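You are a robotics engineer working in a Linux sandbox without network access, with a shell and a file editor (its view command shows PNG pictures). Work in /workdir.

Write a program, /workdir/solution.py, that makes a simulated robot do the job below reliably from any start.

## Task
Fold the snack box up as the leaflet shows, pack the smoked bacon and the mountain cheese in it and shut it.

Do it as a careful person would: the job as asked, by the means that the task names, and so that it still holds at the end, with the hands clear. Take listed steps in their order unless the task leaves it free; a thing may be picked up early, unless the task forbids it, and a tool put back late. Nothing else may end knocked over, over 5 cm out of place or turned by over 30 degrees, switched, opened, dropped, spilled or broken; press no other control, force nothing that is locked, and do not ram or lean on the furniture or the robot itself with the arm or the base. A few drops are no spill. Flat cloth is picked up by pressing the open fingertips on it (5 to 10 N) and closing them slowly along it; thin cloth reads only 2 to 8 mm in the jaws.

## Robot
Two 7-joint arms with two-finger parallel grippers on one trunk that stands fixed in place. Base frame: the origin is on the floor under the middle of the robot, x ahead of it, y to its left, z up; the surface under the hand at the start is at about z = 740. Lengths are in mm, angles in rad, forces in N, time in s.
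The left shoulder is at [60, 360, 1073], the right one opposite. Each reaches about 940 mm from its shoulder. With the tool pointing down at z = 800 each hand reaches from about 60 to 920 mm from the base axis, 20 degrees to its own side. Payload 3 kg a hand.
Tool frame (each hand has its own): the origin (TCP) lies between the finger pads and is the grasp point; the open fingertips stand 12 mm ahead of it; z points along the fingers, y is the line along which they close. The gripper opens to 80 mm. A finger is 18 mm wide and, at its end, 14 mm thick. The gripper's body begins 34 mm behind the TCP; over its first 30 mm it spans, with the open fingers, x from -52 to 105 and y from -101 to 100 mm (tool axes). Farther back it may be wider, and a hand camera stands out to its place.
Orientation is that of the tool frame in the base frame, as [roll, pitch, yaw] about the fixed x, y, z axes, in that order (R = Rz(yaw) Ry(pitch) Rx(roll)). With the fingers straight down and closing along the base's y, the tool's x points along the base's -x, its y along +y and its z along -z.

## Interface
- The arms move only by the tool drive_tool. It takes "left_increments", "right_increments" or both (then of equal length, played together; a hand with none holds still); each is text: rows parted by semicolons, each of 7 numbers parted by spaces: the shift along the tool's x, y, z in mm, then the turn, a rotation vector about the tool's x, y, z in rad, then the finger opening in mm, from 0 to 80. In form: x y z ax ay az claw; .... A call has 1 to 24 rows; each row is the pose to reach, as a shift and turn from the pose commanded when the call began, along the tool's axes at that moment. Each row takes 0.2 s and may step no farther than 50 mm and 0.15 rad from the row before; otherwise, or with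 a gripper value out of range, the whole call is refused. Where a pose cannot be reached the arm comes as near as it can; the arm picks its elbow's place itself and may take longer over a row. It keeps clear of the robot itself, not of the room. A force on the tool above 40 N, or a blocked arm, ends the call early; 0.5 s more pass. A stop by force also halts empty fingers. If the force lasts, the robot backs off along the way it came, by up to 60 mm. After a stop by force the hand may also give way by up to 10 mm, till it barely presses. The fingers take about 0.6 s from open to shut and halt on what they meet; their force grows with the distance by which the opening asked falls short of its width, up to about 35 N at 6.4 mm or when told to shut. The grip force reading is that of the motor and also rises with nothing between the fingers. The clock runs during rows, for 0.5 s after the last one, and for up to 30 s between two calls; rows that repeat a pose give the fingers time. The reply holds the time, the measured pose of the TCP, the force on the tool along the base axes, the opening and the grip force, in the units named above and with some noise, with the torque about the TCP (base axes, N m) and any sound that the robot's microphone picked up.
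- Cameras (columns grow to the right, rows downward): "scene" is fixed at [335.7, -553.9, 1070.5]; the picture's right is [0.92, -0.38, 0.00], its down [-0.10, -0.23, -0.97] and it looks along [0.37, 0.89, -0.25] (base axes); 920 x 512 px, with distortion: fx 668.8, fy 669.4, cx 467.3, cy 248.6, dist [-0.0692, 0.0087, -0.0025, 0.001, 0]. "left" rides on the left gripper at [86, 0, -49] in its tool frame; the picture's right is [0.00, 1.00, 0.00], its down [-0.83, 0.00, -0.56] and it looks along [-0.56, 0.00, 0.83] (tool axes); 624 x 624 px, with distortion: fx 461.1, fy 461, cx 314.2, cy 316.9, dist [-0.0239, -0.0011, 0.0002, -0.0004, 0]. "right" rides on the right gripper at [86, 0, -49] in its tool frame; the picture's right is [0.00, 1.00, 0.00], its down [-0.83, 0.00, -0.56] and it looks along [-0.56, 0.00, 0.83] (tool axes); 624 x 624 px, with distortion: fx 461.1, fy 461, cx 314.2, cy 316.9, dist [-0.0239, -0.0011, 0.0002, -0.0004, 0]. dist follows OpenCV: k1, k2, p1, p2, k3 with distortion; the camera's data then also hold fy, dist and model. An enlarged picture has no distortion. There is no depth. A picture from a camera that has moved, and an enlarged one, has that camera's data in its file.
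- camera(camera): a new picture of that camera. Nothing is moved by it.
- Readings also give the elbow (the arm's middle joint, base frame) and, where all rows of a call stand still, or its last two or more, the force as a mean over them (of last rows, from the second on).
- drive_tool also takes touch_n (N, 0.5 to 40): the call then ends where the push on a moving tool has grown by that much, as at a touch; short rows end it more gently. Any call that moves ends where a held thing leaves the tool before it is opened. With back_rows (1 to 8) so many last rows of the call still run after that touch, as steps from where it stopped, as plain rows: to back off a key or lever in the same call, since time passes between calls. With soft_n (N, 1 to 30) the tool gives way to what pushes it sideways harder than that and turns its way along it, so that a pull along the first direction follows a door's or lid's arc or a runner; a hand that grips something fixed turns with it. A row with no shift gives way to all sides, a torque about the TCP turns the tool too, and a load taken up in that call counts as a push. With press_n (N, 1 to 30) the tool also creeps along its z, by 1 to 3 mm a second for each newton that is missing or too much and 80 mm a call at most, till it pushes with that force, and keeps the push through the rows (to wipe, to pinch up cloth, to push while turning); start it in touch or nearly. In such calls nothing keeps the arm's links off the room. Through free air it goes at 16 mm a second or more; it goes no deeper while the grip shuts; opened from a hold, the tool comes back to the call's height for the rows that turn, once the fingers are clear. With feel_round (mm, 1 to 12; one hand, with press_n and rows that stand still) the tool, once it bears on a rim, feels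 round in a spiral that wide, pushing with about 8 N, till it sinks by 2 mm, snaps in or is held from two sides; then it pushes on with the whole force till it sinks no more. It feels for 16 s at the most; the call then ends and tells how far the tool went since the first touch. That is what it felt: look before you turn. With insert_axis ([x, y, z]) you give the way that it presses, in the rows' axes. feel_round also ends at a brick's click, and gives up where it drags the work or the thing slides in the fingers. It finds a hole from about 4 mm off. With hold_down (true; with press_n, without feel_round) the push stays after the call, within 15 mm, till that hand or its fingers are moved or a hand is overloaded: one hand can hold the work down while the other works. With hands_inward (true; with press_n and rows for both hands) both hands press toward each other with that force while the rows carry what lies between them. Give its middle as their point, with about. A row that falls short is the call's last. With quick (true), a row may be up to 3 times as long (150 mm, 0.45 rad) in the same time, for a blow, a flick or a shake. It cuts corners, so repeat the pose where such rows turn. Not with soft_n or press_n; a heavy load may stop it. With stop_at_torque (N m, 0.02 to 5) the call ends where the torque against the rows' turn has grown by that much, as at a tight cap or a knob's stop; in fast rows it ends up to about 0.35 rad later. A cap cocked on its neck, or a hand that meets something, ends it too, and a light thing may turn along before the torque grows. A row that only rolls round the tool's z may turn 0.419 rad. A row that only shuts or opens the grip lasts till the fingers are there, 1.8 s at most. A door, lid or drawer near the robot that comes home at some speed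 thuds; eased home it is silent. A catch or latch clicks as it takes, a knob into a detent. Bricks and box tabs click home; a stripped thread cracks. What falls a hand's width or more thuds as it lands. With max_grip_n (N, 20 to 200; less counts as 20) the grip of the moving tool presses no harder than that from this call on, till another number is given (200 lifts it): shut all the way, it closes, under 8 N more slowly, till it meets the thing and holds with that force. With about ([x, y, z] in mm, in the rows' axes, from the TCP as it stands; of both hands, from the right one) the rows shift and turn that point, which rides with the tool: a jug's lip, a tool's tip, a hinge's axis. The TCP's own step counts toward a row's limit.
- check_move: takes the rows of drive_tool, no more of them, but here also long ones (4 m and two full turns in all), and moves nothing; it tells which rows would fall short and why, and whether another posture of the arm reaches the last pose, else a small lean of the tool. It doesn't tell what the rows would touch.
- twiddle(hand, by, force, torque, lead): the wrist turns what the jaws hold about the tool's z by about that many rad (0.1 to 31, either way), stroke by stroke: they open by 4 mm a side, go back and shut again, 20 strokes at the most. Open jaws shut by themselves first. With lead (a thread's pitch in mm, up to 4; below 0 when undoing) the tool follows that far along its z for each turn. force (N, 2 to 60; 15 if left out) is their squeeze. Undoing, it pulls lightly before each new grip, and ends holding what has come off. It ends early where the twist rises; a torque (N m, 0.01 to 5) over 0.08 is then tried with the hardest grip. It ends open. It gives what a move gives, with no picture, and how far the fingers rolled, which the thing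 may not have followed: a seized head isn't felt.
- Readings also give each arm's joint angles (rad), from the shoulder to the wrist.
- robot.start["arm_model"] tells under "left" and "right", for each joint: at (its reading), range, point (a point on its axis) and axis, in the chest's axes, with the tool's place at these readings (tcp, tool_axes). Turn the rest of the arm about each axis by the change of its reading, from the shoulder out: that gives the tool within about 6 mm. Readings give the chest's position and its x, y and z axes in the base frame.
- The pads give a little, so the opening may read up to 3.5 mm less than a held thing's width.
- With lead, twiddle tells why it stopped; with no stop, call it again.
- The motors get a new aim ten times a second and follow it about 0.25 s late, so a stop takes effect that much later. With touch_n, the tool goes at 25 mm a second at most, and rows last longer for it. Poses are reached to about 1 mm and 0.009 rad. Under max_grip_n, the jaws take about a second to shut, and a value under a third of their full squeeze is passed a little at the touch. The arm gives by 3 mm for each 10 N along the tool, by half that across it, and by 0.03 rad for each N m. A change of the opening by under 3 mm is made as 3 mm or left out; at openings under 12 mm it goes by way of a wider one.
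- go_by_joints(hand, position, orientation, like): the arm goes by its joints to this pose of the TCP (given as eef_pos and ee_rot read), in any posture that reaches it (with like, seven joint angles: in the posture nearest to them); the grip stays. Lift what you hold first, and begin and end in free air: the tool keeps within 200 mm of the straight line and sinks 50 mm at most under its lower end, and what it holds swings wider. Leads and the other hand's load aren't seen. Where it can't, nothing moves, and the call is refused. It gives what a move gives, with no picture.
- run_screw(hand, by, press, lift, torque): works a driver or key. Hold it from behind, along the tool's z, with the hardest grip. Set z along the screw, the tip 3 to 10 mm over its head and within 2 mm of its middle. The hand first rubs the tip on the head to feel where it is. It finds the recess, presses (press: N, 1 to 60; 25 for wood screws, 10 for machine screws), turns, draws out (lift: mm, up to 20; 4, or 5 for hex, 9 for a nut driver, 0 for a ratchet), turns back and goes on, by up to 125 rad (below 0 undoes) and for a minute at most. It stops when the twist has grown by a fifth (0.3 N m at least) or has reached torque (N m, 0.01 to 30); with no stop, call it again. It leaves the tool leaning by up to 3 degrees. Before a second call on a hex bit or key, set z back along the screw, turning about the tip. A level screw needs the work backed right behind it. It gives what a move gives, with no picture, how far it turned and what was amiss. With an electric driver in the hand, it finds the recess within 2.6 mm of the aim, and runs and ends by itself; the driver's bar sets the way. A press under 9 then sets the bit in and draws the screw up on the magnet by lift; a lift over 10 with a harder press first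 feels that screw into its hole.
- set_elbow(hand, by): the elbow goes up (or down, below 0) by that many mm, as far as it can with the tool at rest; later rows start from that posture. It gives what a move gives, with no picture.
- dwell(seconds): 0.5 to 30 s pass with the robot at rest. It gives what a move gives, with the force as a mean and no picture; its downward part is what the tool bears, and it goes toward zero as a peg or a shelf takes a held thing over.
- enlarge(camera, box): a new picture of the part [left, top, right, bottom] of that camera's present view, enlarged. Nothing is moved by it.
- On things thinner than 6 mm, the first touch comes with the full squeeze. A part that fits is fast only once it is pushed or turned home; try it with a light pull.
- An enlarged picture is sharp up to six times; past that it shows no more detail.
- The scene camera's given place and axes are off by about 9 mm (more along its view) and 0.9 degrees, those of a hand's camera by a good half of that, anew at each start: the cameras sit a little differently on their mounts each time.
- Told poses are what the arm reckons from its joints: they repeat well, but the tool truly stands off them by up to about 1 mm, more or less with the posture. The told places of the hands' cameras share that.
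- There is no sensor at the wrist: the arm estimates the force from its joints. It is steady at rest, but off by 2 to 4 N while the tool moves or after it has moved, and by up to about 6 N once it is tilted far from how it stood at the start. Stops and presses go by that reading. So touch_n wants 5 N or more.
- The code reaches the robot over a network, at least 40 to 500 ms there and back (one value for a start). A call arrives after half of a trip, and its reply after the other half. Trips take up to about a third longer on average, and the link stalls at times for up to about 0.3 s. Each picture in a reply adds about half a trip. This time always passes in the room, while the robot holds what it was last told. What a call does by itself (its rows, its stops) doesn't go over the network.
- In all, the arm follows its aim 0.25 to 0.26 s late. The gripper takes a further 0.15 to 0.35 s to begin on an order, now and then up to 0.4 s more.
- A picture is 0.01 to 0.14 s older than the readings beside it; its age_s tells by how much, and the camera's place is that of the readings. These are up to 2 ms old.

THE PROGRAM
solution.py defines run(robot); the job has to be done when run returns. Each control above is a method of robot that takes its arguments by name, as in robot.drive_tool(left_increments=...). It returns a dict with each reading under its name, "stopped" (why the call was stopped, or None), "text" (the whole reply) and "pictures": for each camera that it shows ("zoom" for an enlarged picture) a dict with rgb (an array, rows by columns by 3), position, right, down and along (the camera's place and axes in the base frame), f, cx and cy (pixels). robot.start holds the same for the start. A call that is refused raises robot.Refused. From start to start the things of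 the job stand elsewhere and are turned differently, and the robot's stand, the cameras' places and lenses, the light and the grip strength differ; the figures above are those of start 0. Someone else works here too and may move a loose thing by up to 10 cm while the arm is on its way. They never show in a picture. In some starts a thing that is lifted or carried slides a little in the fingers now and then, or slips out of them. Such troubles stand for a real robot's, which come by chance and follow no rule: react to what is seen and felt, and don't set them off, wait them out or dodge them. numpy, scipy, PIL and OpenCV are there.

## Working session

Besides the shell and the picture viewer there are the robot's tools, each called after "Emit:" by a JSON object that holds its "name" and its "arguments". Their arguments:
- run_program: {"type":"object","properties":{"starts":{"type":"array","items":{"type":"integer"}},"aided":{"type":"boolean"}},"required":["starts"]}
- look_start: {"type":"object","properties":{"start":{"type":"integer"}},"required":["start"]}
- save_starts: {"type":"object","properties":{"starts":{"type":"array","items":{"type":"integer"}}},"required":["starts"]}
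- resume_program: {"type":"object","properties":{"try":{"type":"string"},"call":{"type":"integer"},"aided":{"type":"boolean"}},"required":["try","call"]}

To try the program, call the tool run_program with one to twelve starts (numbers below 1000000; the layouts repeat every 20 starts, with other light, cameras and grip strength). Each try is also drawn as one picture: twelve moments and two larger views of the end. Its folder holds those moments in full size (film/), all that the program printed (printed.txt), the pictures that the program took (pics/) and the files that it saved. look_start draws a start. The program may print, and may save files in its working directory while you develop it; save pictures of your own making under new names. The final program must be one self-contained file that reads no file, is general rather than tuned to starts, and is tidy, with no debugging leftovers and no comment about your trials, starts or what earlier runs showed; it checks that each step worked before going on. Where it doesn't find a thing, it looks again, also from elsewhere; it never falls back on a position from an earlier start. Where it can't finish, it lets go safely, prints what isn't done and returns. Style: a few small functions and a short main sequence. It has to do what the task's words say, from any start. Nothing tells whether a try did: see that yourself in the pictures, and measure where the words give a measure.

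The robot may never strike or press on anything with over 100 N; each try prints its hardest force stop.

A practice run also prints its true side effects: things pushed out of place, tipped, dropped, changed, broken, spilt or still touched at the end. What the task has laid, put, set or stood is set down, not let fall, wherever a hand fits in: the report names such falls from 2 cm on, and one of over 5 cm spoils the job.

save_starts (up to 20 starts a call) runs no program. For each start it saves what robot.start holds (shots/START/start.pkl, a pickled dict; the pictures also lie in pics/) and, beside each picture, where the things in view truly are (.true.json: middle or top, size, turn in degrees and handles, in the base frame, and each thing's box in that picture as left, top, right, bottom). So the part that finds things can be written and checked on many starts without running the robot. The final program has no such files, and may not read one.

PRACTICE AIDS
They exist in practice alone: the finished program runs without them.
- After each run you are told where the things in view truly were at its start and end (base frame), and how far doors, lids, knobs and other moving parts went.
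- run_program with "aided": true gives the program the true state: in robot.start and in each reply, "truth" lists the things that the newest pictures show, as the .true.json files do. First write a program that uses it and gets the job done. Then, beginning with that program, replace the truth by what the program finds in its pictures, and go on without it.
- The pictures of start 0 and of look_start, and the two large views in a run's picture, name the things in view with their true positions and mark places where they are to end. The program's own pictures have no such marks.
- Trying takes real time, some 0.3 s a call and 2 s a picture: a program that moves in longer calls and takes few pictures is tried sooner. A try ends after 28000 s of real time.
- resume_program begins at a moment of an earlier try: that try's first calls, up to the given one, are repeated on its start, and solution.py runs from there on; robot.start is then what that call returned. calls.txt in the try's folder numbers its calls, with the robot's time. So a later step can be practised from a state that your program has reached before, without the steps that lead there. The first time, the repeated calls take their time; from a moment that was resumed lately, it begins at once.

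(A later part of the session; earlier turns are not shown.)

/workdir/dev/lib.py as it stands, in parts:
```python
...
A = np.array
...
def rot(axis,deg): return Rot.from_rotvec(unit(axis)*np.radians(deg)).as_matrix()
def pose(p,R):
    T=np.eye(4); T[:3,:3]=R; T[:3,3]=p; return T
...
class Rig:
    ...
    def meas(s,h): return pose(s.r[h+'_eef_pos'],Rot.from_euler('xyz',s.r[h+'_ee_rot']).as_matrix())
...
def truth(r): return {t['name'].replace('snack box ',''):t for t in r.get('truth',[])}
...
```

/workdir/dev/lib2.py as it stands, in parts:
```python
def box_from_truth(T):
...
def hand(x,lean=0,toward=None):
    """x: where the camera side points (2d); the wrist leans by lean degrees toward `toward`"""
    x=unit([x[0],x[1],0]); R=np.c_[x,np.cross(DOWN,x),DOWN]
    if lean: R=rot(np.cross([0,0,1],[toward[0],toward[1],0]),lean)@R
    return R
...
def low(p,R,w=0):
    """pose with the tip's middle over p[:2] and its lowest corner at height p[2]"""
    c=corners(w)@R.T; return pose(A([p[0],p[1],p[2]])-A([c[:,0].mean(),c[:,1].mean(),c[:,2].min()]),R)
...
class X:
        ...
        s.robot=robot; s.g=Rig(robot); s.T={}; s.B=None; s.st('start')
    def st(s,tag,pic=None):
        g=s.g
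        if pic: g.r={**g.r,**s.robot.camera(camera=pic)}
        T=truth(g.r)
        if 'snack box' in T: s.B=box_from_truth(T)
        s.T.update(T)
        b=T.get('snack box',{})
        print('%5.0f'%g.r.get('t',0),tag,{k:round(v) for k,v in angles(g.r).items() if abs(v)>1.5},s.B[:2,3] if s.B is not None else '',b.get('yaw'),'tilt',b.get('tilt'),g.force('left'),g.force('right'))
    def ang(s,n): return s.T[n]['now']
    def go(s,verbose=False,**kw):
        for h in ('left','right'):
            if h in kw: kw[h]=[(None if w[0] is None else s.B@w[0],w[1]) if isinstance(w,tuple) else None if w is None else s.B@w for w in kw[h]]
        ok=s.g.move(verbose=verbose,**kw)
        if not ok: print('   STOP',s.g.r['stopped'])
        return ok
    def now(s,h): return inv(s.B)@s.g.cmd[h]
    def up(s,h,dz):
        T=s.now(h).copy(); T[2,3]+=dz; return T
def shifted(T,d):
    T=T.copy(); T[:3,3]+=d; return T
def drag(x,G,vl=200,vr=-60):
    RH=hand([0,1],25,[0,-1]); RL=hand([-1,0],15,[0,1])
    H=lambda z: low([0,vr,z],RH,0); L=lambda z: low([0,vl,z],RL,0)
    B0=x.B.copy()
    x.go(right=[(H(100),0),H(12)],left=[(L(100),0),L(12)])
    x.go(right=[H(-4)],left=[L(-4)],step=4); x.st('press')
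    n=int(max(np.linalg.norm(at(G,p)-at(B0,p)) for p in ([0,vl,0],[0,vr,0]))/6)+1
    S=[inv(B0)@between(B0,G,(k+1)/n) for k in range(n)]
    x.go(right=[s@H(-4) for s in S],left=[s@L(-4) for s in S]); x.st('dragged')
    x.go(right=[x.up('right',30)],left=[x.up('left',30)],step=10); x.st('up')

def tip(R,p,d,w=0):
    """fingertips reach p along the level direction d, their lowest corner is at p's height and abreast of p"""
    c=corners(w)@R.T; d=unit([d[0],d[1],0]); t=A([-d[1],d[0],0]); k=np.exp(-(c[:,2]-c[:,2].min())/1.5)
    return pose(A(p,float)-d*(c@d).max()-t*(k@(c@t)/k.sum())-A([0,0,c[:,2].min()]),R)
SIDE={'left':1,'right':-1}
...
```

View /workdir/view/leaf.png

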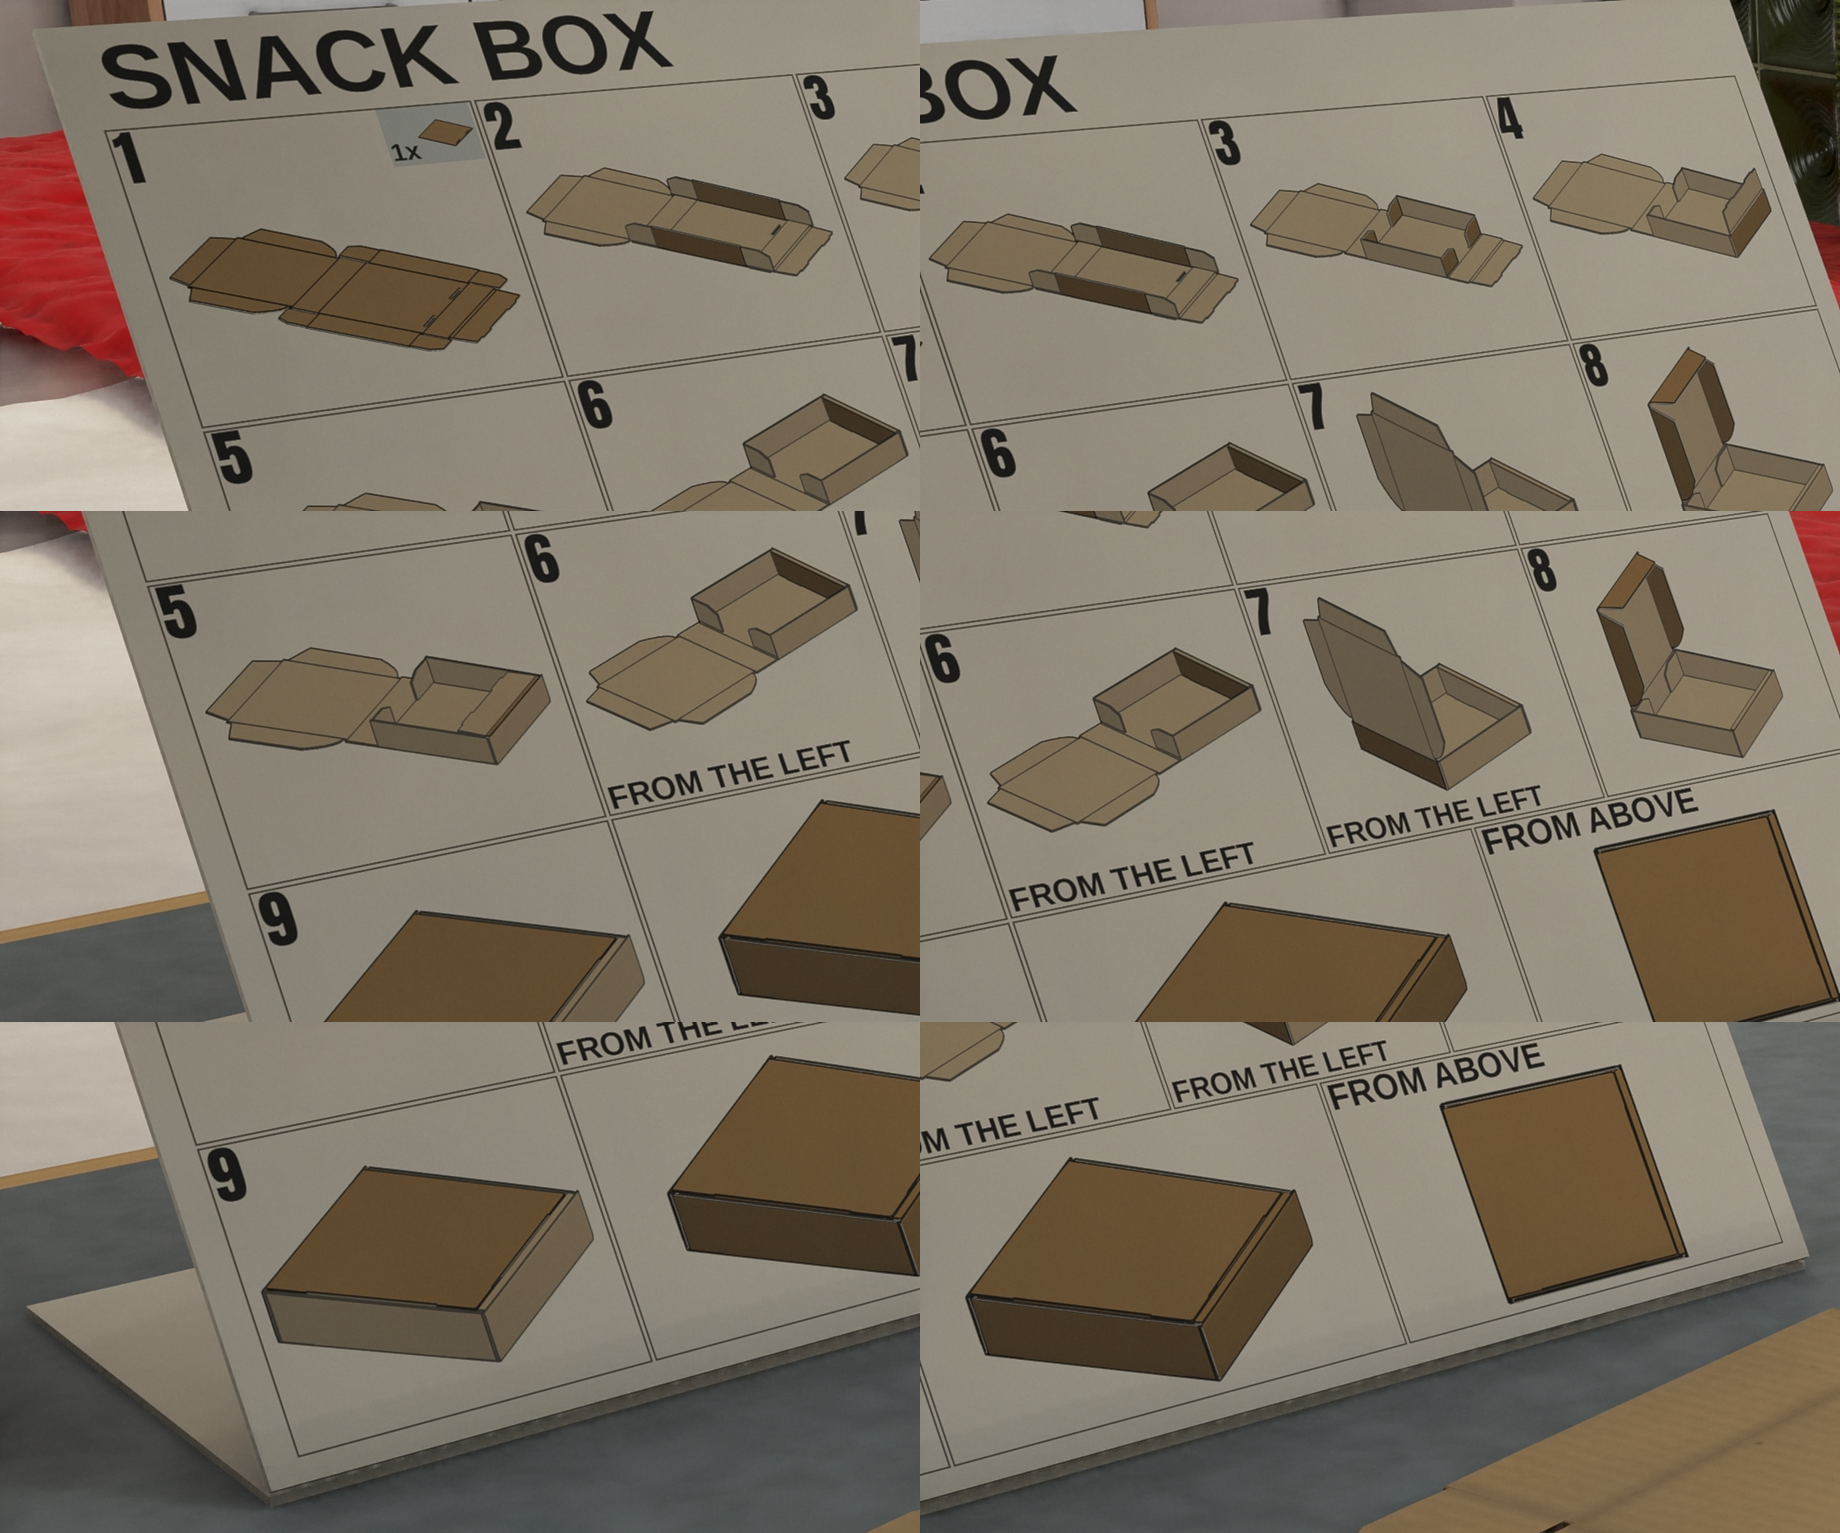

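```bash
cd /workdir; cat > dev/e6.py <<'EOF'
LP=hand([0,-1],25,[0,1]); RP=hand([0,1],35,[0,-1]); ST={'left':LP,'right':RP}
def hold(x,h,R,p,w=0,deep=10):
    H=lambda z: shifted(tip(R,[p[0],p[1],z],[1,0],w),[14+w/2,0,0])
    T=x.now(h); top=max(T[2,3],H(75)[2,3])
    x.go(**{h:[(shifted(T,[0,0,top-T[2,3]]),x.g.grip[h]),(shifted(H(75),[0,0,top-H(75)[2,3]]),w),H(12)]})
    x.go(**{h:[H(3-deep)]},step=4); x.st('hold')
def lift(x,h,R,hinge,out,depth,z0,pre,top=58):
    hinge=A([*hinge,0.]); out=A([*out,0.]); Z=A([0,0,1.])
    P=lambda r,z: tip(R,hinge+out*r+Z*z,-out)
    x.go(**{h:[(P(depth+6,70),0),P(depth+4,10)]})
    x.go(**{h:[P(depth+4,z0)]},step=4)
    x.go(**{h:[P(depth-pre,z0)]},step=4); x.st('pushed')
    ts=np.radians(np.arange(4,top+1,4*48/depth))
    x.go(**{h:[P(depth*np.cos(t)-pre,depth*np.sin(t)+z0) for t in ts]}); x.st('lifted')
    x.go(**{h:[P(depth+6,depth*.55)]},step=8); x.st('free')
def pair(x,half,depth,v,a0,top=143,hold=0):
    def Q(h,a):
        t=np.radians(a); s=SIDE[h]
        if a<=90: r,z=depth*np.cos(t)+1.5*np.sin(t)-3*np.sin(t),max(3,depth*np.sin(t)-12)
        else: r,z=(depth-11)*np.cos(t)+1.5*np.sin(t)-3*np.sin(t),1.5+(depth-13)*np.sin(t)+1.5*np.cos(t)
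        return tip(ST[h],[s*(half+r),v+20*s,z],[-s,0])
    both=lambda f: {h:f(h) for h in SIDE}
    S=lambda h,z: shifted(Q(h,a0),[SIDE[h]*12,0,z])
    x.go(**both(lambda h:[x.up(h,max(0,S(h,60)[2,3]-x.now(h)[2,3])),(S(h,60),0),S(h,0)]))
    for rng in (np.arange(a0,91,6),list(np.arange(96,top,6))+[top,top]):
        x.go(**both(lambda h:[Q(h,a) for a in rng]),step=10); x.st('to %d'%rng[-1])
    if hold: x.g.r=x.robot.dwell(seconds=hold); x.st('held')
    x.go(**both(lambda h:[Q(h,a) for a in np.arange(top,60,-10)])); x.st('rest')
    x.go(**both(lambda h:[x.up(h,70)]))
def joints(x):
    print('   q',A(x.g.r['left_joint angles']).round(2).tolist(),A(x.g.r['right_joint angles']).round(2).tolist(),x.g.r['left_elbow'],x.g.r['right_elbow'])
def run(robot):
    x=X(robot)
    drag(x,pose([568,115,740],np.eye(3)))
    x.go(left=[x.up('left',60)],right=[x.up('right',60)])
    x.go(left=[low([60,150,120],hand([-1,-1],15,[0,1])),low([150,60,100],LP)],right=[low([-10,-40,100],RP)])
    hold(x,'right',RP,(-10,-20)); joints(x)
    lift(x,'left',LP,(91.5,20),(1,0),47.5,-1.5,12); joints(x)
    x.go(left=[x.up('left',50)],right=[x.up('right',70),tip(RP,[-150,-20,70],[1,0])]); x.st('far')
    hold(x,'left',LP,(20,20))
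    lift(x,'right',RP,(-91.5,-20),(-1,0),47.5,-8,10); joints(x)
    x.go(left=[x.up('left',70)]); x.st('near')
    pair(x,91.5,47.5,0,25,top=140,hold=5)
    x.st('sides','scene')
EOF
cat dev/lib.py dev/lib2.py dev/e6.py > solution.py; tail -30 runs/018*/printed.txt
```

```text
    0 start {} [680.3 127.5] 0.0 tilt 0 [ 0.1 -0.1 -0.1] [ 0.  -0.1 -0.1]
    6 press {} [680.6 127.5] 0.0 tilt 0 [-2.9 -1.  12.2] [-5.5 -1.2 14.5]
   11 dragged {} [575.7 116.6] 1.0 tilt 0 [7.9 1.3 9.9] [ 4.3  3.  12.9]
   13 up {} [574.2 116.5] 2.0 tilt 0 [ 0.4 -0.3 -2.4] [-0.4  1.8  1.4]
   24 hold {} [574.6 116.6] 2.0 tilt 0 [ 1.4 -1.1 -1.4] [-4.8 -3.4 17.7]
  !! ['left hand out of reach, approached as far as the arm can: row 4 (row 4: the arm would meet the other arm; short by 10.0 mm and 0.0 rad)', 'the left forearm leant on something, up to 8 N']
Traceback (most recent call last):
  File "solution.py", line 178, in run
    lift(x,'left',flank('left',0),(91.5,0),(1,0),47.5,-1.5,12)
    ~~~~^^^^^^^^^^^^^^^^^^^^^^^^^^^^^^^^^^^^^^^^^^^^^^^^^^^^^^
  File "solution.py", line 143, in lift
    x.go(**{h:[(P(depth+6,70),0),P(depth+4,10)]})
    ~~~~^^^^^^^^^^^^^^^^^^^^^^^^^^^^^^^^^^^^^^^^^
  File "solution.py", line 110, in go
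    ok=s.g.move(verbose=verbose,**kw)
  File "solution.py", line 58, in move
    if any('out of reach' in l or 'short' in l for l in odd): raise Exception('short')
                                                              ^^^^^^^^^^^^^^^^^^^^^^^^
Exception: short
```

Emit:
{"name": "run_program", "arguments": {"starts": [6], "aided": true}}

```text
start 6: the program ran to its end; ended at 69 s after 29 calls; force stops 1, the hardest at 42 N; side effects: none; picture: runs/019_start6/film.png
truly, at the start (base frame, mm): snack box middle [680.0, 127.0, 741.0], turned 0.0 degrees; smoked bacon middle [702.0, -226.0, 757.0], turned -87.0 degrees; snack box inside top [680.0, 129.0, 743.0], turned 0.0 degrees; mountain cheese middle [610.0, -231.0, 757.0], turned -87.0 degrees; snack box left back ear middle [564.0, 247.0, 741.0], turned to 0.0 degrees (shut 90.0, open 0.0); snack box left side middle [565.0, 127.0, 741.0], turned to 0.0 degrees (shut 90.0, open 0.0); snack box back wall middle [680.0, 248.0, 741.0], turned to -0.0 degrees (shut 90.0, open 0.0); snack box left lid wing middle [573.0, 366.0, 741.0], turned to 0.0 degrees (shut 90.0, open 0.0); picnic board middle [656.0, -228.0, 744.0], turned -87.0 degrees; snack box lid middle [679.0, 364.0, 741.0], turned to 0.0 degrees (shut 90.0, open 0.0); snack box left front ear middle [566.0, 4.0, 741.0], turned to -0.0 degrees (shut 90.0, open 0.0); snack box inner wall middle [682.0, -48.0, 741.0], turned to 0.0 degrees (shut 90.0, open 0.0); snack box right back ear middle [795.0, 248.0, 741.0], turned to 0.0 degrees (shut 90.0, open 0.0); snack box front wall middle [681.0, 7.0, 741.0], turned to -0.0 degrees (shut 90.0, open 0.0); snack box wall top middle [681.0, -21.0, 741.0], turned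 to -0.0 degrees (shut 90.0, open 0.0); snack box right side middle [796.0, 128.0, 741.0], turned to 0.0 degrees (shut 90.0, open 0.0)
truly, at the end (base frame, mm): snack box middle [574.0, 117.0, 742.0], turned 3.0 degrees; smoked bacon middle [702.0, -226.0, 757.0], turned -87.0 degrees; snack box inside top [574.0, 118.0, 743.0], turned 3.0 degrees; mountain cheese middle [610.0, -231.0, 757.0], turned -87.0 degrees; snack box right side middle [690.0, 123.0, 742.0], turned to 0.8 degrees (shut 90.0, open 0.0); snack box left side middle [459.0, 110.0, 742.0], turned to 0.0 degrees (shut 90.0, open 0.0); snack box right back ear middle [682.0, 243.0, 742.0], turned to 0.0 degrees (shut 90.0, open 0.0); snack box left front ear middle [466.0, -12.0, 742.0], turned to 0.1 degrees (shut 90.0, open 0.0); snack box right front ear middle [697.0, 1.0, 742.0], turned to 0.0 degrees (shut 90.0, open 0.0); snack box left back ear middle [452.0, 230.0, 742.0], turned to 0.0 degrees (shut 90.0, open 0.0); snack box back wall middle [567.0, 237.0, 742.0], turned to 0.0 degrees (shut 90.0, open 0.0); snack box front wall middle [581.0, -4.0, 742.0], turned to 0.0 degrees (shut 90.0, open 0.0); snack box wall top middle [583.0, -31.0, 742.0], turned to -0.0 degrees (shut 90.0, open 0.0); snack box inner wall middle [584.0, -58.0, 742.0], turned to -0.0 degrees (shut 90.0, open 0.0); leaflet middle [950.0, 117.0, 873.0], turned -94.0 degrees; snack box right lid wing middle [666.0, 362.0, 742.0], turned to 0.1 degrees (shut 90.0, open 0.0)
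truly, parts that move: snack box left back ear turns from 90 (shut) to 0 (open) degrees: 0 at the start, 0 to 0 on the way, 0 at the end; snack box left side turns from 90 (shut) to 0 (open) degrees: 0 at the start, 0 to 0 on the way, 0 at the end; snack box back wall turns from 90 (shut) to 0 (open) degrees: -0 at the start, -0 to -0 on the way, 0 at the end; snack box left lid wing turns from 90 (shut) to 0 (open) degrees: 0 at the start, 0 to 0 on the way, 0 at the end; snack box lid turns from 90 (shut) to 0 (open) degrees: 0 at the start, 0 to 0 on the way, -0 at the end; snack box left front ear turns from 90 (shut) to 0 (open) degrees: -0 at the start, -0 to 0.1 on the way, 0.1 at the end; snack box inner wall turns from 90 (shut) to 0 (open) degrees: 0 at the start, 0 to 0 on the way, -0 at the end; snack box right back ear turns from 90 (shut) to 0 (open) degrees: 0 at the start, 0 to 0 on the way, 0 at the end
    0 start {} [680.3 127.5] 0.0 tilt 0 [ 0.1 -0.1 -0.1] [ 0.  -0.1 -0.1]
    6 press {} [680.6 127.5] 0.0 tilt 0 [-2.9 -1.  12.2] [-5.5 -1.2 14.5]
   10 dragged {} [583.7 116.6] 1.0 tilt 0 [ 6.6  0.1 11. ] [ 5.6  1.1 14.4]
   12 up {} [581.6 116.3] 2.0 tilt 0 [ 0.8 -0.8 -2.4] [-0.6  0.9  1. ]
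   21 hold {} [581.6 116.4] 2.0 tilt 0 [ 1.  -0.4 -1.2] [-6.9 -1.7 24. ]
   q [0.16, 0.68, 0.03, 1.68, 0.6, 0.78, 1.34] [0.34, 0.88, 0.41, 1.78, 0.82, 0.28, 1.34] [320.0, 316.0, 1265.8] [324.9, -232.9, 1215.7]
   27 pushed {} [577.8 116.8] 2.0 tilt 0 [17.6  0.  -1.5] [-9.3 -3.7 25.7]
   STOP stopped in row 2 (right hand): the force on the tool passed its limit at 42 N (the readings are from after the stop); the commanded pose is now the measured one
   28 lifted {} [572.4 116.4] 3.0 tilt 0 [-0.5 -1.4 -1. ] [-0.2  0.1  2.3]
   30 free {} [572.4 116.4] 3.0 tilt 0 [ 2.1  0.1 -1.1] [-0.5 -0.2  2.4]
   q [0.21, 0.85, 0.06, 1.6, 0.64, 0.65, 1.37] [0.34, 0.88, 0.41, 1.78, 0.82, 0.29, 1.34] [344.0, 294.1, 1220.1] [323.9, -232.1, 1216.0]
   32 far {} [572.4 116.4] 3.0 tilt 0 [ 0.6 -0.5 -0.6] [1.  1.3 2.1]
   37 hold {} [572.6 116.4] 3.0 tilt 0 [-6.6  2.3 22.4] [1.6 0.  1.9]
   42 pushed {} [574.4 116.4] 3.0 tilt 0 [-3.1  1.3 20.2] [-1.   0.7  2.6]
   46 lifted {} [574.6 116.4] 3.0 tilt 0 [-2.7  1.3 19.8] [-1.3  2.4  1.8]
   48 free {} [574.6 116.4] 3.0 tilt 0 [-2.2  1.2 19.2] [-1.2  2.2  2.5]
   q [0.18, 0.65, 0.2, 2.09, 0.89, 0.36, 1.13] [0.19, 0.7, 0.75, 2.19, 1.26, 0.02, 0.97] [307.0, 296.8, 1276.9] [293.0, -257.9, 1276.9]
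   49 near {} [574.4 116.6] 3.0 tilt 0 [ 1.5 -0.9 -0.6] [-1.1  2.4  2.7]
   55 to 85 {} [574.4 116.6] 3.0 tilt 0 [ 1.9  0.1 -1.8] [-0.2  1.3  2.1]
   58 to 140 {} [574.4 116.6] 3.0 tilt 0 [1.9 0.6 0.7] [0.1 0.9 2.5]
   64 held {} [574.4 116.6] 3.0 tilt 0 [1.8 0.6 0.6] [0.1 1.  2.6]
   66 rest {} [574.4 116.6] 3.0 tilt 0 [ 0.4  0.1 -2. ] [0.2 0.7 2.5]
   68 sides {} [574.4 116.6] 3.0 tilt 0 [ 1.2 -0.6 -1.9] [-0.8  2.6  1.7]
```

View /workdir/runs/019_start6/film.png

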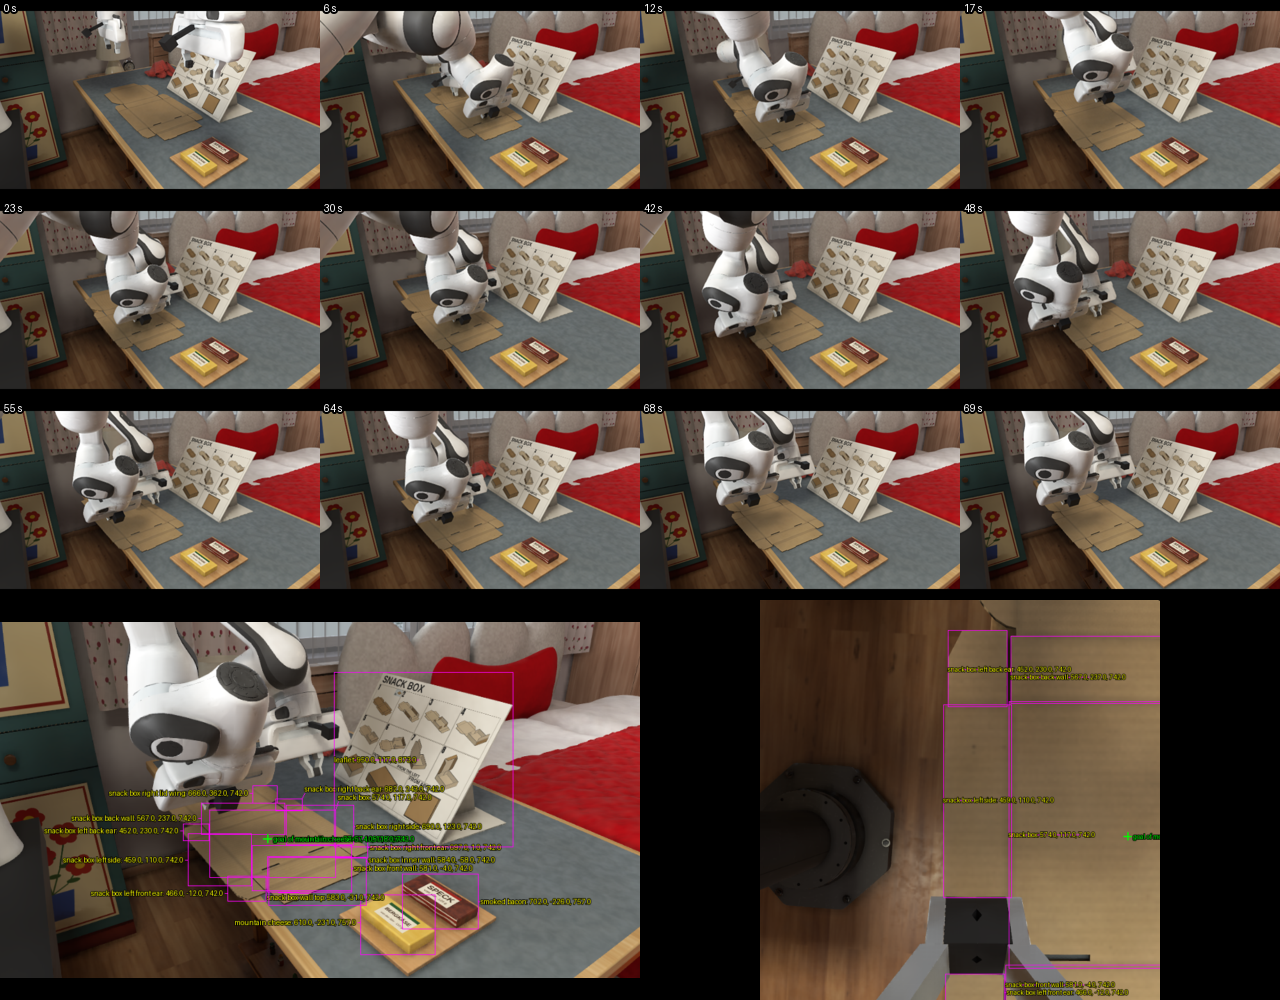

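```bash
cd /workdir; cut -c1-260 runs/019_start6/calls.txt; cat dev/e2.py; ls runs
```

```text
1 3.9 s drive_tool
2 5.7 s drive_tool
3 10.4 s drive_tool
4 12.1 s drive_tool
5 13.6 s drive_tool
6 17.1 s drive_tool
7 19.0 s drive_tool
8 20.9 s drive_tool
9 23.4 s drive_tool
10 24.9 s drive_tool
11 26.6 s drive_tool
12 27.9 s drive_tool
13 30.2 s drive_tool
14 32.5 s drive_tool
15 34.9 s drive_tool
16 36.8 s drive_tool
17 38.5 s drive_tool
18 40.4 s drive_tool
19 42.2 s drive_tool
20 45.9 s drive_tool
21 47.8 s drive_tool
22 49.4 s drive_tool
23 51.8 s drive_tool
24 55.1 s drive_tool
25 58.1 s drive_tool
26 63.9 s dwell
27 66.5 s drive_tool
28 67.7 s drive_tool
29 68.2 s camera
def run(robot):
    g=Rig(robot); B=box_from_truth(truth(robot.start))
    def tip(p,z=[0,0,-1],y=[0,1,0]): 
        R=axes(z,y); return B@pose(A(p,float)-R@[0,0,12],R)
    def st(tag,pic=False):
        r=robot.camera(camera='scene') if pic else g.r
        T=truth(r); print(tag,{k:v for k,v in angles(r).items() if abs(v)>.5},T.get('snack box',{}).get('centre'),T.get('snack box',{}).get('yaw'),g.force('left'),g.force('right'))
    q=dict(verbose=False)
    zl=[0,0,-1]
    L=lambda u,z: tip([u-14,15,z],zl,y=[1,0,0])
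    zr=[0,np.sin(.6),-np.cos(.6)]; H=lambda z: tip([40,-35,z],zr,[1,0,0])
    g.move(right=[(H(100),70),H(20)],left=[(L(-150,100),0),L(-150,15)],**q)
    g.move(right=[H(7),H(-7)],step=3,left=[L(-146,-.3)]); 
    g.move(left=[L(-123,-.3)]+[L(-91.5+16+a*.03-48*np.cos(np.radians(a)),-.3+48*np.sin(np.radians(a))) for a in range(5,61,5)],step=6,**q); st('60')
    g.move(left=[L(-150,25)],step=8,**q); st('free')
    for amax,hold in ((75,0),(90,0),(90,20),(105,0),(120,0),(135,0),(150,0),(165,0)):
        B=box_from_truth(truth(g.r)); a0=angles(g.r)['left side']
        def P(a):
            t=np.radians(a)
            if a<=90: return L(-91.5-48*np.cos(t)-1.5*np.sin(t),max(2,48*np.sin(t)-8))
            return L(-91.5-40*np.cos(t)-1.5*np.sin(t),1.5+39*np.sin(t)-1.5*np.cos(t))
        way=[P(a) for a in np.arange(a0-15,amax+1,5)]+[P(amax)]
        g.move(left=way+[None],step=10,**q); st('to %d'%amax,amax==135)
        if hold: g.r=robot.dwell(seconds=hold); st('held')
        g.move(left=[P(a) for a in np.arange(amax,amax-65,-8)],step=10,**q); st('free')
        if amax==105: zl=[0,-.2,-1]
    g.r=robot.dwell(seconds=30); st('30s')
002_start17
003_start6
004_start6
005_start6
006_start6
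007_start6
008_start6
009_start6
010_start6
011_start6
012_start6
013_start6
014_start6
015_start6
016_start6
017_start6
018_start6
019_start6
```

```bash
cd /workdir; python - <<'EOF'
s=open('dev/e6.py').read()
s=s[:s.index('def run')]
open('dev/lib3.py','w').write(s)
EOF
cat > dev/e7.py <<'EOF'
def run(robot):
    x=X(robot)
    print(x.g.meas('left')[:3,3],x.g.meas('right')[:3,3])
    hold(x,'left',LP,(0,20),deep=8)
    R=rot([0,-1,0],10)@RP
    P=lambda r,z: tip(R,[-91.5-r,-20,z],[1,0])
    x.go(right=[(P(54,70),0),P(52,10),P(52,-6)],verbose=True)
    for r in (49,46,43,40,37):
        x.go(right=[P(r,-6)],verbose=True); x.st('r %d'%r)
    for a in range(5,60,10):
        t=np.radians(a); x.go(right=[P(47.5*np.cos(t)-10,47.5*np.sin(t)-6)],step=4,verbose=True); x.st('a %d'%a)
    joints(x)
EOF
cat dev/lib.py dev/lib2.py dev/lib3.py dev/e7.py > solution.py
```

```text
(no output)
```

Emit:
{"name": "resume_program", "arguments": {"try": "019_start6", "call": 14, "aided": true}}

```text
start 6: the program ran to its end; ended at 54 s after 14 calls; force stops 1, the hardest at 42 N; side effects: snack box is still touched; snack box left side is still touched; picture: runs/020_start6/film.png
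truly, at the start (base frame, mm): snack box middle [680.0, 127.0, 741.0], turned 0.0 degrees; smoked bacon middle [702.0, -226.0, 757.0], turned -87.0 degrees; snack box inside top [680.0, 129.0, 743.0], turned 0.0 degrees; mountain cheese middle [610.0, -231.0, 757.0], turned -87.0 degrees; snack box left back ear middle [564.0, 247.0, 741.0], turned to 0.0 degrees (shut 90.0, open 0.0); snack box left side middle [565.0, 127.0, 741.0], turned to 0.0 degrees (shut 90.0, open 0.0); snack box back wall middle [680.0, 248.0, 741.0], turned to -0.0 degrees (shut 90.0, open 0.0); snack box left lid wing middle [573.0, 366.0, 741.0], turned to 0.0 degrees (shut 90.0, open 0.0); picnic board middle [656.0, -228.0, 744.0], turned -87.0 degrees; snack box lid middle [679.0, 364.0, 741.0], turned to 0.0 degrees (shut 90.0, open 0.0); snack box left front ear middle [566.0, 4.0, 741.0], turned to -0.0 degrees (shut 90.0, open 0.0); snack box inner wall middle [682.0, -48.0, 741.0], turned to 0.0 degrees (shut 90.0, open 0.0); snack box right back ear middle [795.0, 248.0, 741.0], turned to 0.0 degrees (shut 90.0, open 0.0); snack box front wall middle [681.0, 7.0, 741.0], turned to -0.0 degrees (shut 90.0, open 0.0); snack box wall top middle [681.0, -21.0, 741.0], turned to -0.0 degrees (shut 90.0, open 0.0); snack box right side middle [796.0, 128.0, 741.0], turned to 0.0 degrees (shut 90.0, open 0.0)
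truly, at the end (base frame, mm): snack box middle [599.0, 125.0, 741.0], turned 6.0 degrees; smoked bacon middle [702.0, -226.0, 757.0], turned -87.0 degrees; snack box inside top [598.0, 127.0, 743.0], turned 6.0 degrees; mountain cheese middle [610.0, -231.0, 757.0], turned -87.0 degrees; snack box left side middle [496.0, 113.0, 763.0], turned to 61.3 degrees (shut 90.0, open 0.0); snack box back wall middle [585.0, 245.0, 741.0], turned to 0.0 degrees (shut 90.0, open 0.0); snack box left front ear middle [510.0, -8.0, 763.0], turned to 0.0 degrees (shut 90.0, open 0.0); snack box left back ear middle [483.0, 233.0, 763.0], turned to 0.1 degrees (shut 90.0, open 0.0); snack box front wall middle [612.0, 5.0, 742.0], turned to 0.0 degrees (shut 90.0, open 0.0); snack box right side middle [714.0, 138.0, 742.0], turned to 0.8 degrees (shut 90.0, open 0.0); snack box wall top middle [615.0, -22.0, 742.0], turned to -0.0 degrees (shut 90.0, open 0.0); snack box right back ear middle [700.0, 257.0, 742.0], turned to 0.0 degrees (shut 90.0, open 0.0); snack box inner wall middle [618.0, -49.0, 742.0], turned to -0.0 degrees (shut 90.0, open 0.0); snack box right front ear middle [727.0, 16.0, 742.0], turned to -0.0 degrees (shut 90.0, open 0.0); snack box lid middle [572.0, 360.0, 741.0], turned to -0.0 degrees (shut 90.0, open 0.0); snack box left lid wing middle [467.0, 351.0, 742.0], turned to 0.0 degrees (shut 90.0, open 0.0)
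truly, parts that move: snack box left back ear turns from 90 (shut) to 0 (open) degrees: 0 at the start, 0 to 0.1 on the way, 0.1 at the end; snack box left side turns from 90 (shut) to 0 (open) degrees: 0 at the start, 0 to 61.3 on the way, 61.3 at the end; snack box back wall turns from 90 (shut) to 0 (open) degrees: -0 at the start, -0 to -0 on the way, 0 at the end; snack box left lid wing turns from 90 (shut) to 0 (open) degrees: 0 at the start, 0 to 0 on the way, 0 at the end; snack box lid turns from 90 (shut) to 0 (open) degrees: 0 at the start, 0 to 0 on the way, -0 at the end; snack box left front ear turns from 90 (shut) to 0 (open) degrees: -0 at the start, -0 to -0 on the way, 0 at the end; snack box inner wall turns from 90 (shut) to 0 (open) degrees: 0 at the start, 0 to 0 on the way, -0 at the end; snack box right back ear turns from 90 (shut) to 0 (open) degrees: 0 at the start, 0 to 0 on the way, 0 at the end
   32 start {} [572.4 116.4] 3.0 tilt 0 [ 0.6 -0.5 -0.6] [1.  1.3 2.1]
[730.6 142.1 830.2] [409.4  87.1 835.6]
   37 hold {} [572.6 116.4] 3.0 tilt 0 [-5.5  0.7 16. ] [ 0.8 -0.1  2.8]
  t38.8 r err [-1.1 -0.7  0. ] 0.009 F [0.2 2.2 2.6] w 0.0 
  t39.9 r err [-1.3 -0.2  0. ] 0.008 F [-0.7  2.4  2.8] w 0.0 
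   40 r 49 {} [572.6 116.4] 3.0 tilt 0 [-4.9  0.3 16.1] [-0.7  2.4  2.8]
  t41.1 r err [-1.3 -1.2  0.1] 0.009 F [-1.7  1.1  3.2] w 0.0 
   41 r 46 {} [572.8 116.4] 3.0 tilt 0 [-4.5  0.4 15.6] [-1.7  1.1  3.2]
  t42.2 r err [-2.8 -0.6  0.3] 0.009 F [-4.1  0.6  2.9] w 0.0 
   42 r 43 {} [574.2 116.6] 4.0 tilt 0 [-2.5  0.4 14.7] [-4.1  0.6  2.9]
  t43.3 r err [-3.4 -0.6  0.2] 0.010 F [-6.7 -1.4  4. ] w 0.0 
   43 r 40 {} [576.8 117.4] 4.0 tilt 0 [ 0.6  0.6 12.9] [-6.7 -1.4  4. ]
  t44.4 r err [-3.9 -0.   0. ] 0.013 F [-7.5 -0.4  1.5] w 0.0 
   44 r 37 {} [581.7 119.2] 4.0 tilt 0 [ 2.5  1.4 12.1] [-7.5 -0.4  1.5]
  t45.7 r err [-4.5 -1.  -1.6] 0.014 F [-8.6  0.   0.3] w 0.0 
   46 a 5 {'left side': 3} [585.  120.4] 5.0 tilt 0 [ 3.7  2.  11.5] [-8.6  0.   0.3]
  t47.2 r err [-4.5 -0.9 -2.6] 0.011 F [-9.4 -2.2 -0.6] w 0.0 
   47 a 15 {'left side': 12} [589.  121.7] 5.0 tilt 0 [ 4.4  2.  10.9] [-9.4 -2.2 -0.6]
  t48.7 r err [-4.6 -0.5 -2. ] 0.014 F [-8.6 -2.8 -1.3] w 0.0 
   49 a 25 {'left side': 22} [593.2 123. ] 6.0 tilt 0 [ 4.5  1.7 11. ] [-8.6 -2.8 -1.3]
  t50.2 r err [-4.5 -0.5 -1.6] 0.014 F [-9.4 -4.4  2.1] w 0.0 
   50 a 35 {'left side': 33} [597.8 124.8] 6.0 tilt 0 [ 7.   1.1 10.2] [-9.4 -4.4  2.1]
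  t51.9 r err [-5.7 -0.6  1.5] 0.016 F [-10.7  -6.    8.2] w 0.0 
   52 a 45 {'left side': 47} [598.5 125.1] 6.0 tilt 0 [ 6.7  1.7 10.9] [-10.7  -6.    8.2]
  t53.5 r err [-4.7 -0.   1.4] 0.009 F [-10.   -2.7   9.5] w 0.0 
   54 a 55 {'left side': 61} [598.7 125.1] 6.0 tilt 0 [ 7.3  1.3 10.8] [-10.   -2.7   9.5]
   q [0.18, 0.62, 0.22, 2.15, 0.94, 0.34, 1.09] [0.11, 0.81, 0.8, 2.11, 1.02, -0.11, 0.96] [301.8, 298.0, 1283.1] [320.2, -271.1, 1250.1]
```

```bash
cd /workdir; python - <<'EOF'
s=open('dev/lib2.py').read()
s=s.replace("""    def st(s,tag,pic=None):
        g=s.g
        if pic: g.r={**g.r,**s.robot.camera(camera=pic)}
        T=truth(g.r)
        if 'snack box' in T: s.B=box_from_truth(T)
""","""    def st(s,tag,pic=None,fix=False):
        g=s.g
        if pic: g.r={**g.r,**s.robot.camera(camera=pic)}
        T=truth(g.r); B=s.B
        if 'snack box' in T: B=box_from_truth(T)
        if fix or s.B is None: s.B=B
""").replace("s.B[:2,3] if s.B is not None else ''","B[:2,3] if B is not None else ''").replace("x.st('up')","x.st('up',fix=True)")
open('dev/lib2.py','w').write(s)
EOF
cat > dev/e7.py <<'EOF'
def run(robot):
    x=X(robot)
    hold(x,'right',RP,(10,-20),deep=7)
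    lift(x,'left',LP,(91.5,20),(1,0),47.5,-1,9)
    x.go(left=[x.up('left',50)],right=[x.up('right',70),tip(RP,[-150,-20,70],[1,0])]); x.st('far',fix=True)
    hold(x,'left',LP,(0,20),deep=12)
    lift(x,'right',rot([0,-1,0],10)@RP,(-91.5,-20),(-1,0),47.5,-6,12); joints(x)
    x.go(left=[x.up('left',70)]); x.st('near',fix=True)
    pair(x,91.5,47.5,0,25,top=140,hold=5)
    x.st('sides','scene')
EOF
cat dev/lib.py dev/lib2.py dev/lib3.py dev/e7.py > solution.py
```

```text
(no output)
```

Emit:
{"name": "resume_program", "arguments": {"try": "019_start6", "call": 6, "aided": true}}

```text
start 6: the program ran to its end; ended at 72 s after 23 calls; force stops 1, the hardest at 40 N; side effects: none; picture: runs/021_start6/film.png
truly, at the start (base frame, mm): snack box middle [680.0, 127.0, 741.0], turned 0.0 degrees; smoked bacon middle [702.0, -226.0, 757.0], turned -87.0 degrees; snack box inside top [680.0, 129.0, 743.0], turned 0.0 degrees; mountain cheese middle [610.0, -231.0, 757.0], turned -87.0 degrees; snack box left back ear middle [564.0, 247.0, 741.0], turned to 0.0 degrees (shut 90.0, open 0.0); snack box left side middle [565.0, 127.0, 741.0], turned to 0.0 degrees (shut 90.0, open 0.0); snack box back wall middle [680.0, 248.0, 741.0], turned to -0.0 degrees (shut 90.0, open 0.0); snack box left lid wing middle [573.0, 366.0, 741.0], turned to 0.0 degrees (shut 90.0, open 0.0); picnic board middle [656.0, -228.0, 744.0], turned -87.0 degrees; snack box lid middle [679.0, 364.0, 741.0], turned to 0.0 degrees (shut 90.0, open 0.0); snack box left front ear middle [566.0, 4.0, 741.0], turned to -0.0 degrees (shut 90.0, open 0.0); snack box inner wall middle [682.0, -48.0, 741.0], turned to 0.0 degrees (shut 90.0, open 0.0); snack box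 right back ear middle [795.0, 248.0, 741.0], turned to 0.0 degrees (shut 90.0, open 0.0); snack box front wall middle [681.0, 7.0, 741.0], turned to -0.0 degrees (shut 90.0, open 0.0); snack box wall top middle [681.0, -21.0, 741.0], turned to -0.0 degrees (shut 90.0, open 0.0); snack box right side middle [796.0, 128.0, 741.0], turned to 0.0 degrees (shut 90.0, open 0.0)
truly, at the end (base frame, mm): snack box middle [643.0, 127.0, 742.0], turned 6.0 degrees; smoked bacon middle [702.0, -226.0, 757.0], turned -87.0 degrees; snack box inside top [643.0, 128.0, 743.0], turned 6.0 degrees; mountain cheese middle [610.0, -231.0, 757.0], turned -87.0 degrees; snack box right side middle [745.0, 137.0, 763.0], turned to 64.4 degrees (shut 90.0, open 0.0); snack box left side middle [530.0, 115.0, 750.0], turned to 21.4 degrees (shut 90.0, open 0.0); snack box right back ear middle [733.0, 256.0, 763.0], turned to -0.0 degrees (shut 90.0, open 0.0); snack box left front ear middle [542.0, -7.0, 750.0], turned to -0.1 degrees (shut 90.0, open 0.0); snack box right front ear middle [757.0, 15.0, 763.0], turned to -0.0 degrees (shut 90.0, open 0.0); snack box back wall middle [631.0, 247.0, 742.0], turned to -0.4 degrees (shut 90.0, open 0.0); snack box left back ear middle [518.0, 235.0, 751.0], turned to -0.0 degrees (shut 90.0, open 0.0); snack box front wall middle [655.0, 6.0, 742.0], turned to 0.1 degrees (shut 90.0, open 0.0); snack box wall top middle [658.0, -21.0, 742.0], turned to -0.0 degrees (shut 90.0, open 0.0); leaflet middle [950.0, 117.0, 873.0], turned -94.0 degrees; snack box inner wall middle [661.0, -48.0, 742.0], turned to -0.0 degrees (shut 90.0, open 0.0); snack box right lid wing middle [725.0, 375.0, 742.0], turned to 0.5 degrees (shut 90.0, open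 0.0)
truly, parts that move: snack box left back ear turns from 90 (shut) to 0 (open) degrees: 0 at the start, 0 to 0.1 on the way, -0 at the end; snack box left side turns from 90 (shut) to 0 (open) degrees: 0 at the start, 0 to 46.4 on the way, 21.4 at the end; snack box back wall turns from 90 (shut) to 0 (open) degrees: -0 at the start, -0.9 to 0.2 on the way, -0.4 at the end; snack box left lid wing turns from 90 (shut) to 0 (open) degrees: 0 at the start, 0 to 0 on the way, 0 at the end; snack box lid turns from 90 (shut) to 0 (open) degrees: 0 at the start, -0.2 to 0.3 on the way, 0.3 at the end; snack box left front ear turns from 90 (shut) to 0 (open) degrees: -0 at the start, -0.1 to -0 on the way, -0.1 at the end; snack box inner wall turns from 90 (shut) to 0 (open) degrees: 0 at the start, 0 to 0 on the way, -0 at the end; snack box right back ear turns from 90 (shut) to 0 (open) degrees: 0 at the start, 0 to 0 on the way, -0 at the end
   17 start {} [581.6 116.4] 2.0 tilt 0 [ 0.3 -0.5 -0.5] [-0.6  1.3  2. ]
   21 hold {} [581.8 116.4] 2.0 tilt 0 [ 1.3 -0.4 -1.9] [-4.5 -1.5 17.5]
   26 pushed {} [579.  116.6] 2.0 tilt 0 [13.4 -1.2  0.3] [-6.2 -1.8 18.8]
   30 lifted {'right side': 57} [577.6 116.6] 3.0 tilt 0 [8.9 2.1 1.3] [-8.1 -3.4 19.9]
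   32 free {'right side': 26} [578.6 116.8] 3.0 tilt 0 [ 0.5 -0.8 -0.4] [-5.8 -1.5 18.9]
   35 far {'right side': 26} [578.8 116.8] 3.0 tilt 0 [ 0.3  0.2 -1.6] [ 1.1 -0.5  3.3]
   40 hold {'right side': 26} [578.9 116.7] 3.0 tilt 0 [-7.9  1.8 29. ] [ 0.3 -0.8  1.8]
   STOP stopped in row 4 (left hand): the force on the tool passed its limit at 40 N (the readings are from after the stop); the commanded pose is now the measured one
   45 pushed {'right side': 26} [583.2 117.4] 3.0 tilt 0 [1.5 0.9 2. ] [-0.2  2.1  1. ]
   49 lifted {'left side': 46, 'right side': 26} [593.4 119.3] 5.0 tilt 1 [ 5.2 -0.6  3.5] [-4.9  0.  -0.6]
   51 free {'left side': 19, 'right side': 26} [593.  119.2] 5.0 tilt 0 [2.  0.6 2.1] [0.  1.9 2. ]
   q [0.18, 0.63, 0.22, 2.13, 0.92, 0.34, 1.09] [-0.06, 1.03, 1.06, 2.23, 0.94, -0.45, 0.97] [303.1, 298.1, 1282.0] [355.0, -304.1, 1201.1]
   52 near {'left side': 19, 'right side': 26} [592.7 119.2] 5.0 tilt 0 [ 0.7 -0.1 -2.6] [-0.1  1.6  2.2]
   58 to 85 {'right side': 119, 'left side': 44} [621.  122.6] 5.0 tilt 1 [ 5.1  0.5 -2. ] [-3.6 -0.2  0.8]
   61 to 140 {'left side': 21, 'right side': 64} [643.2 126.7] 6.0 tilt 0 [ 2.9 -0.9 -0.7] [1.3 1.4 1.9]
   67 held {'left side': 21, 'right side': 64} [643.2 126.7] 6.0 tilt 0 [ 2.9 -1.  -0.9] [1.3 1.3 1.7]
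   70 rest {'right side': 64, 'left side': 21} [643.2 126.8] 6.0 tilt 0 [ 0.3 -0.2 -0.7] [1.9 1.4 2.1]
   71 sides {'right side': 64, 'left side': 21} [643.2 126.8] 6.0 tilt 0 [ 0.9 -0.5 -0.9] [-0.3  1.2  2.5]
```

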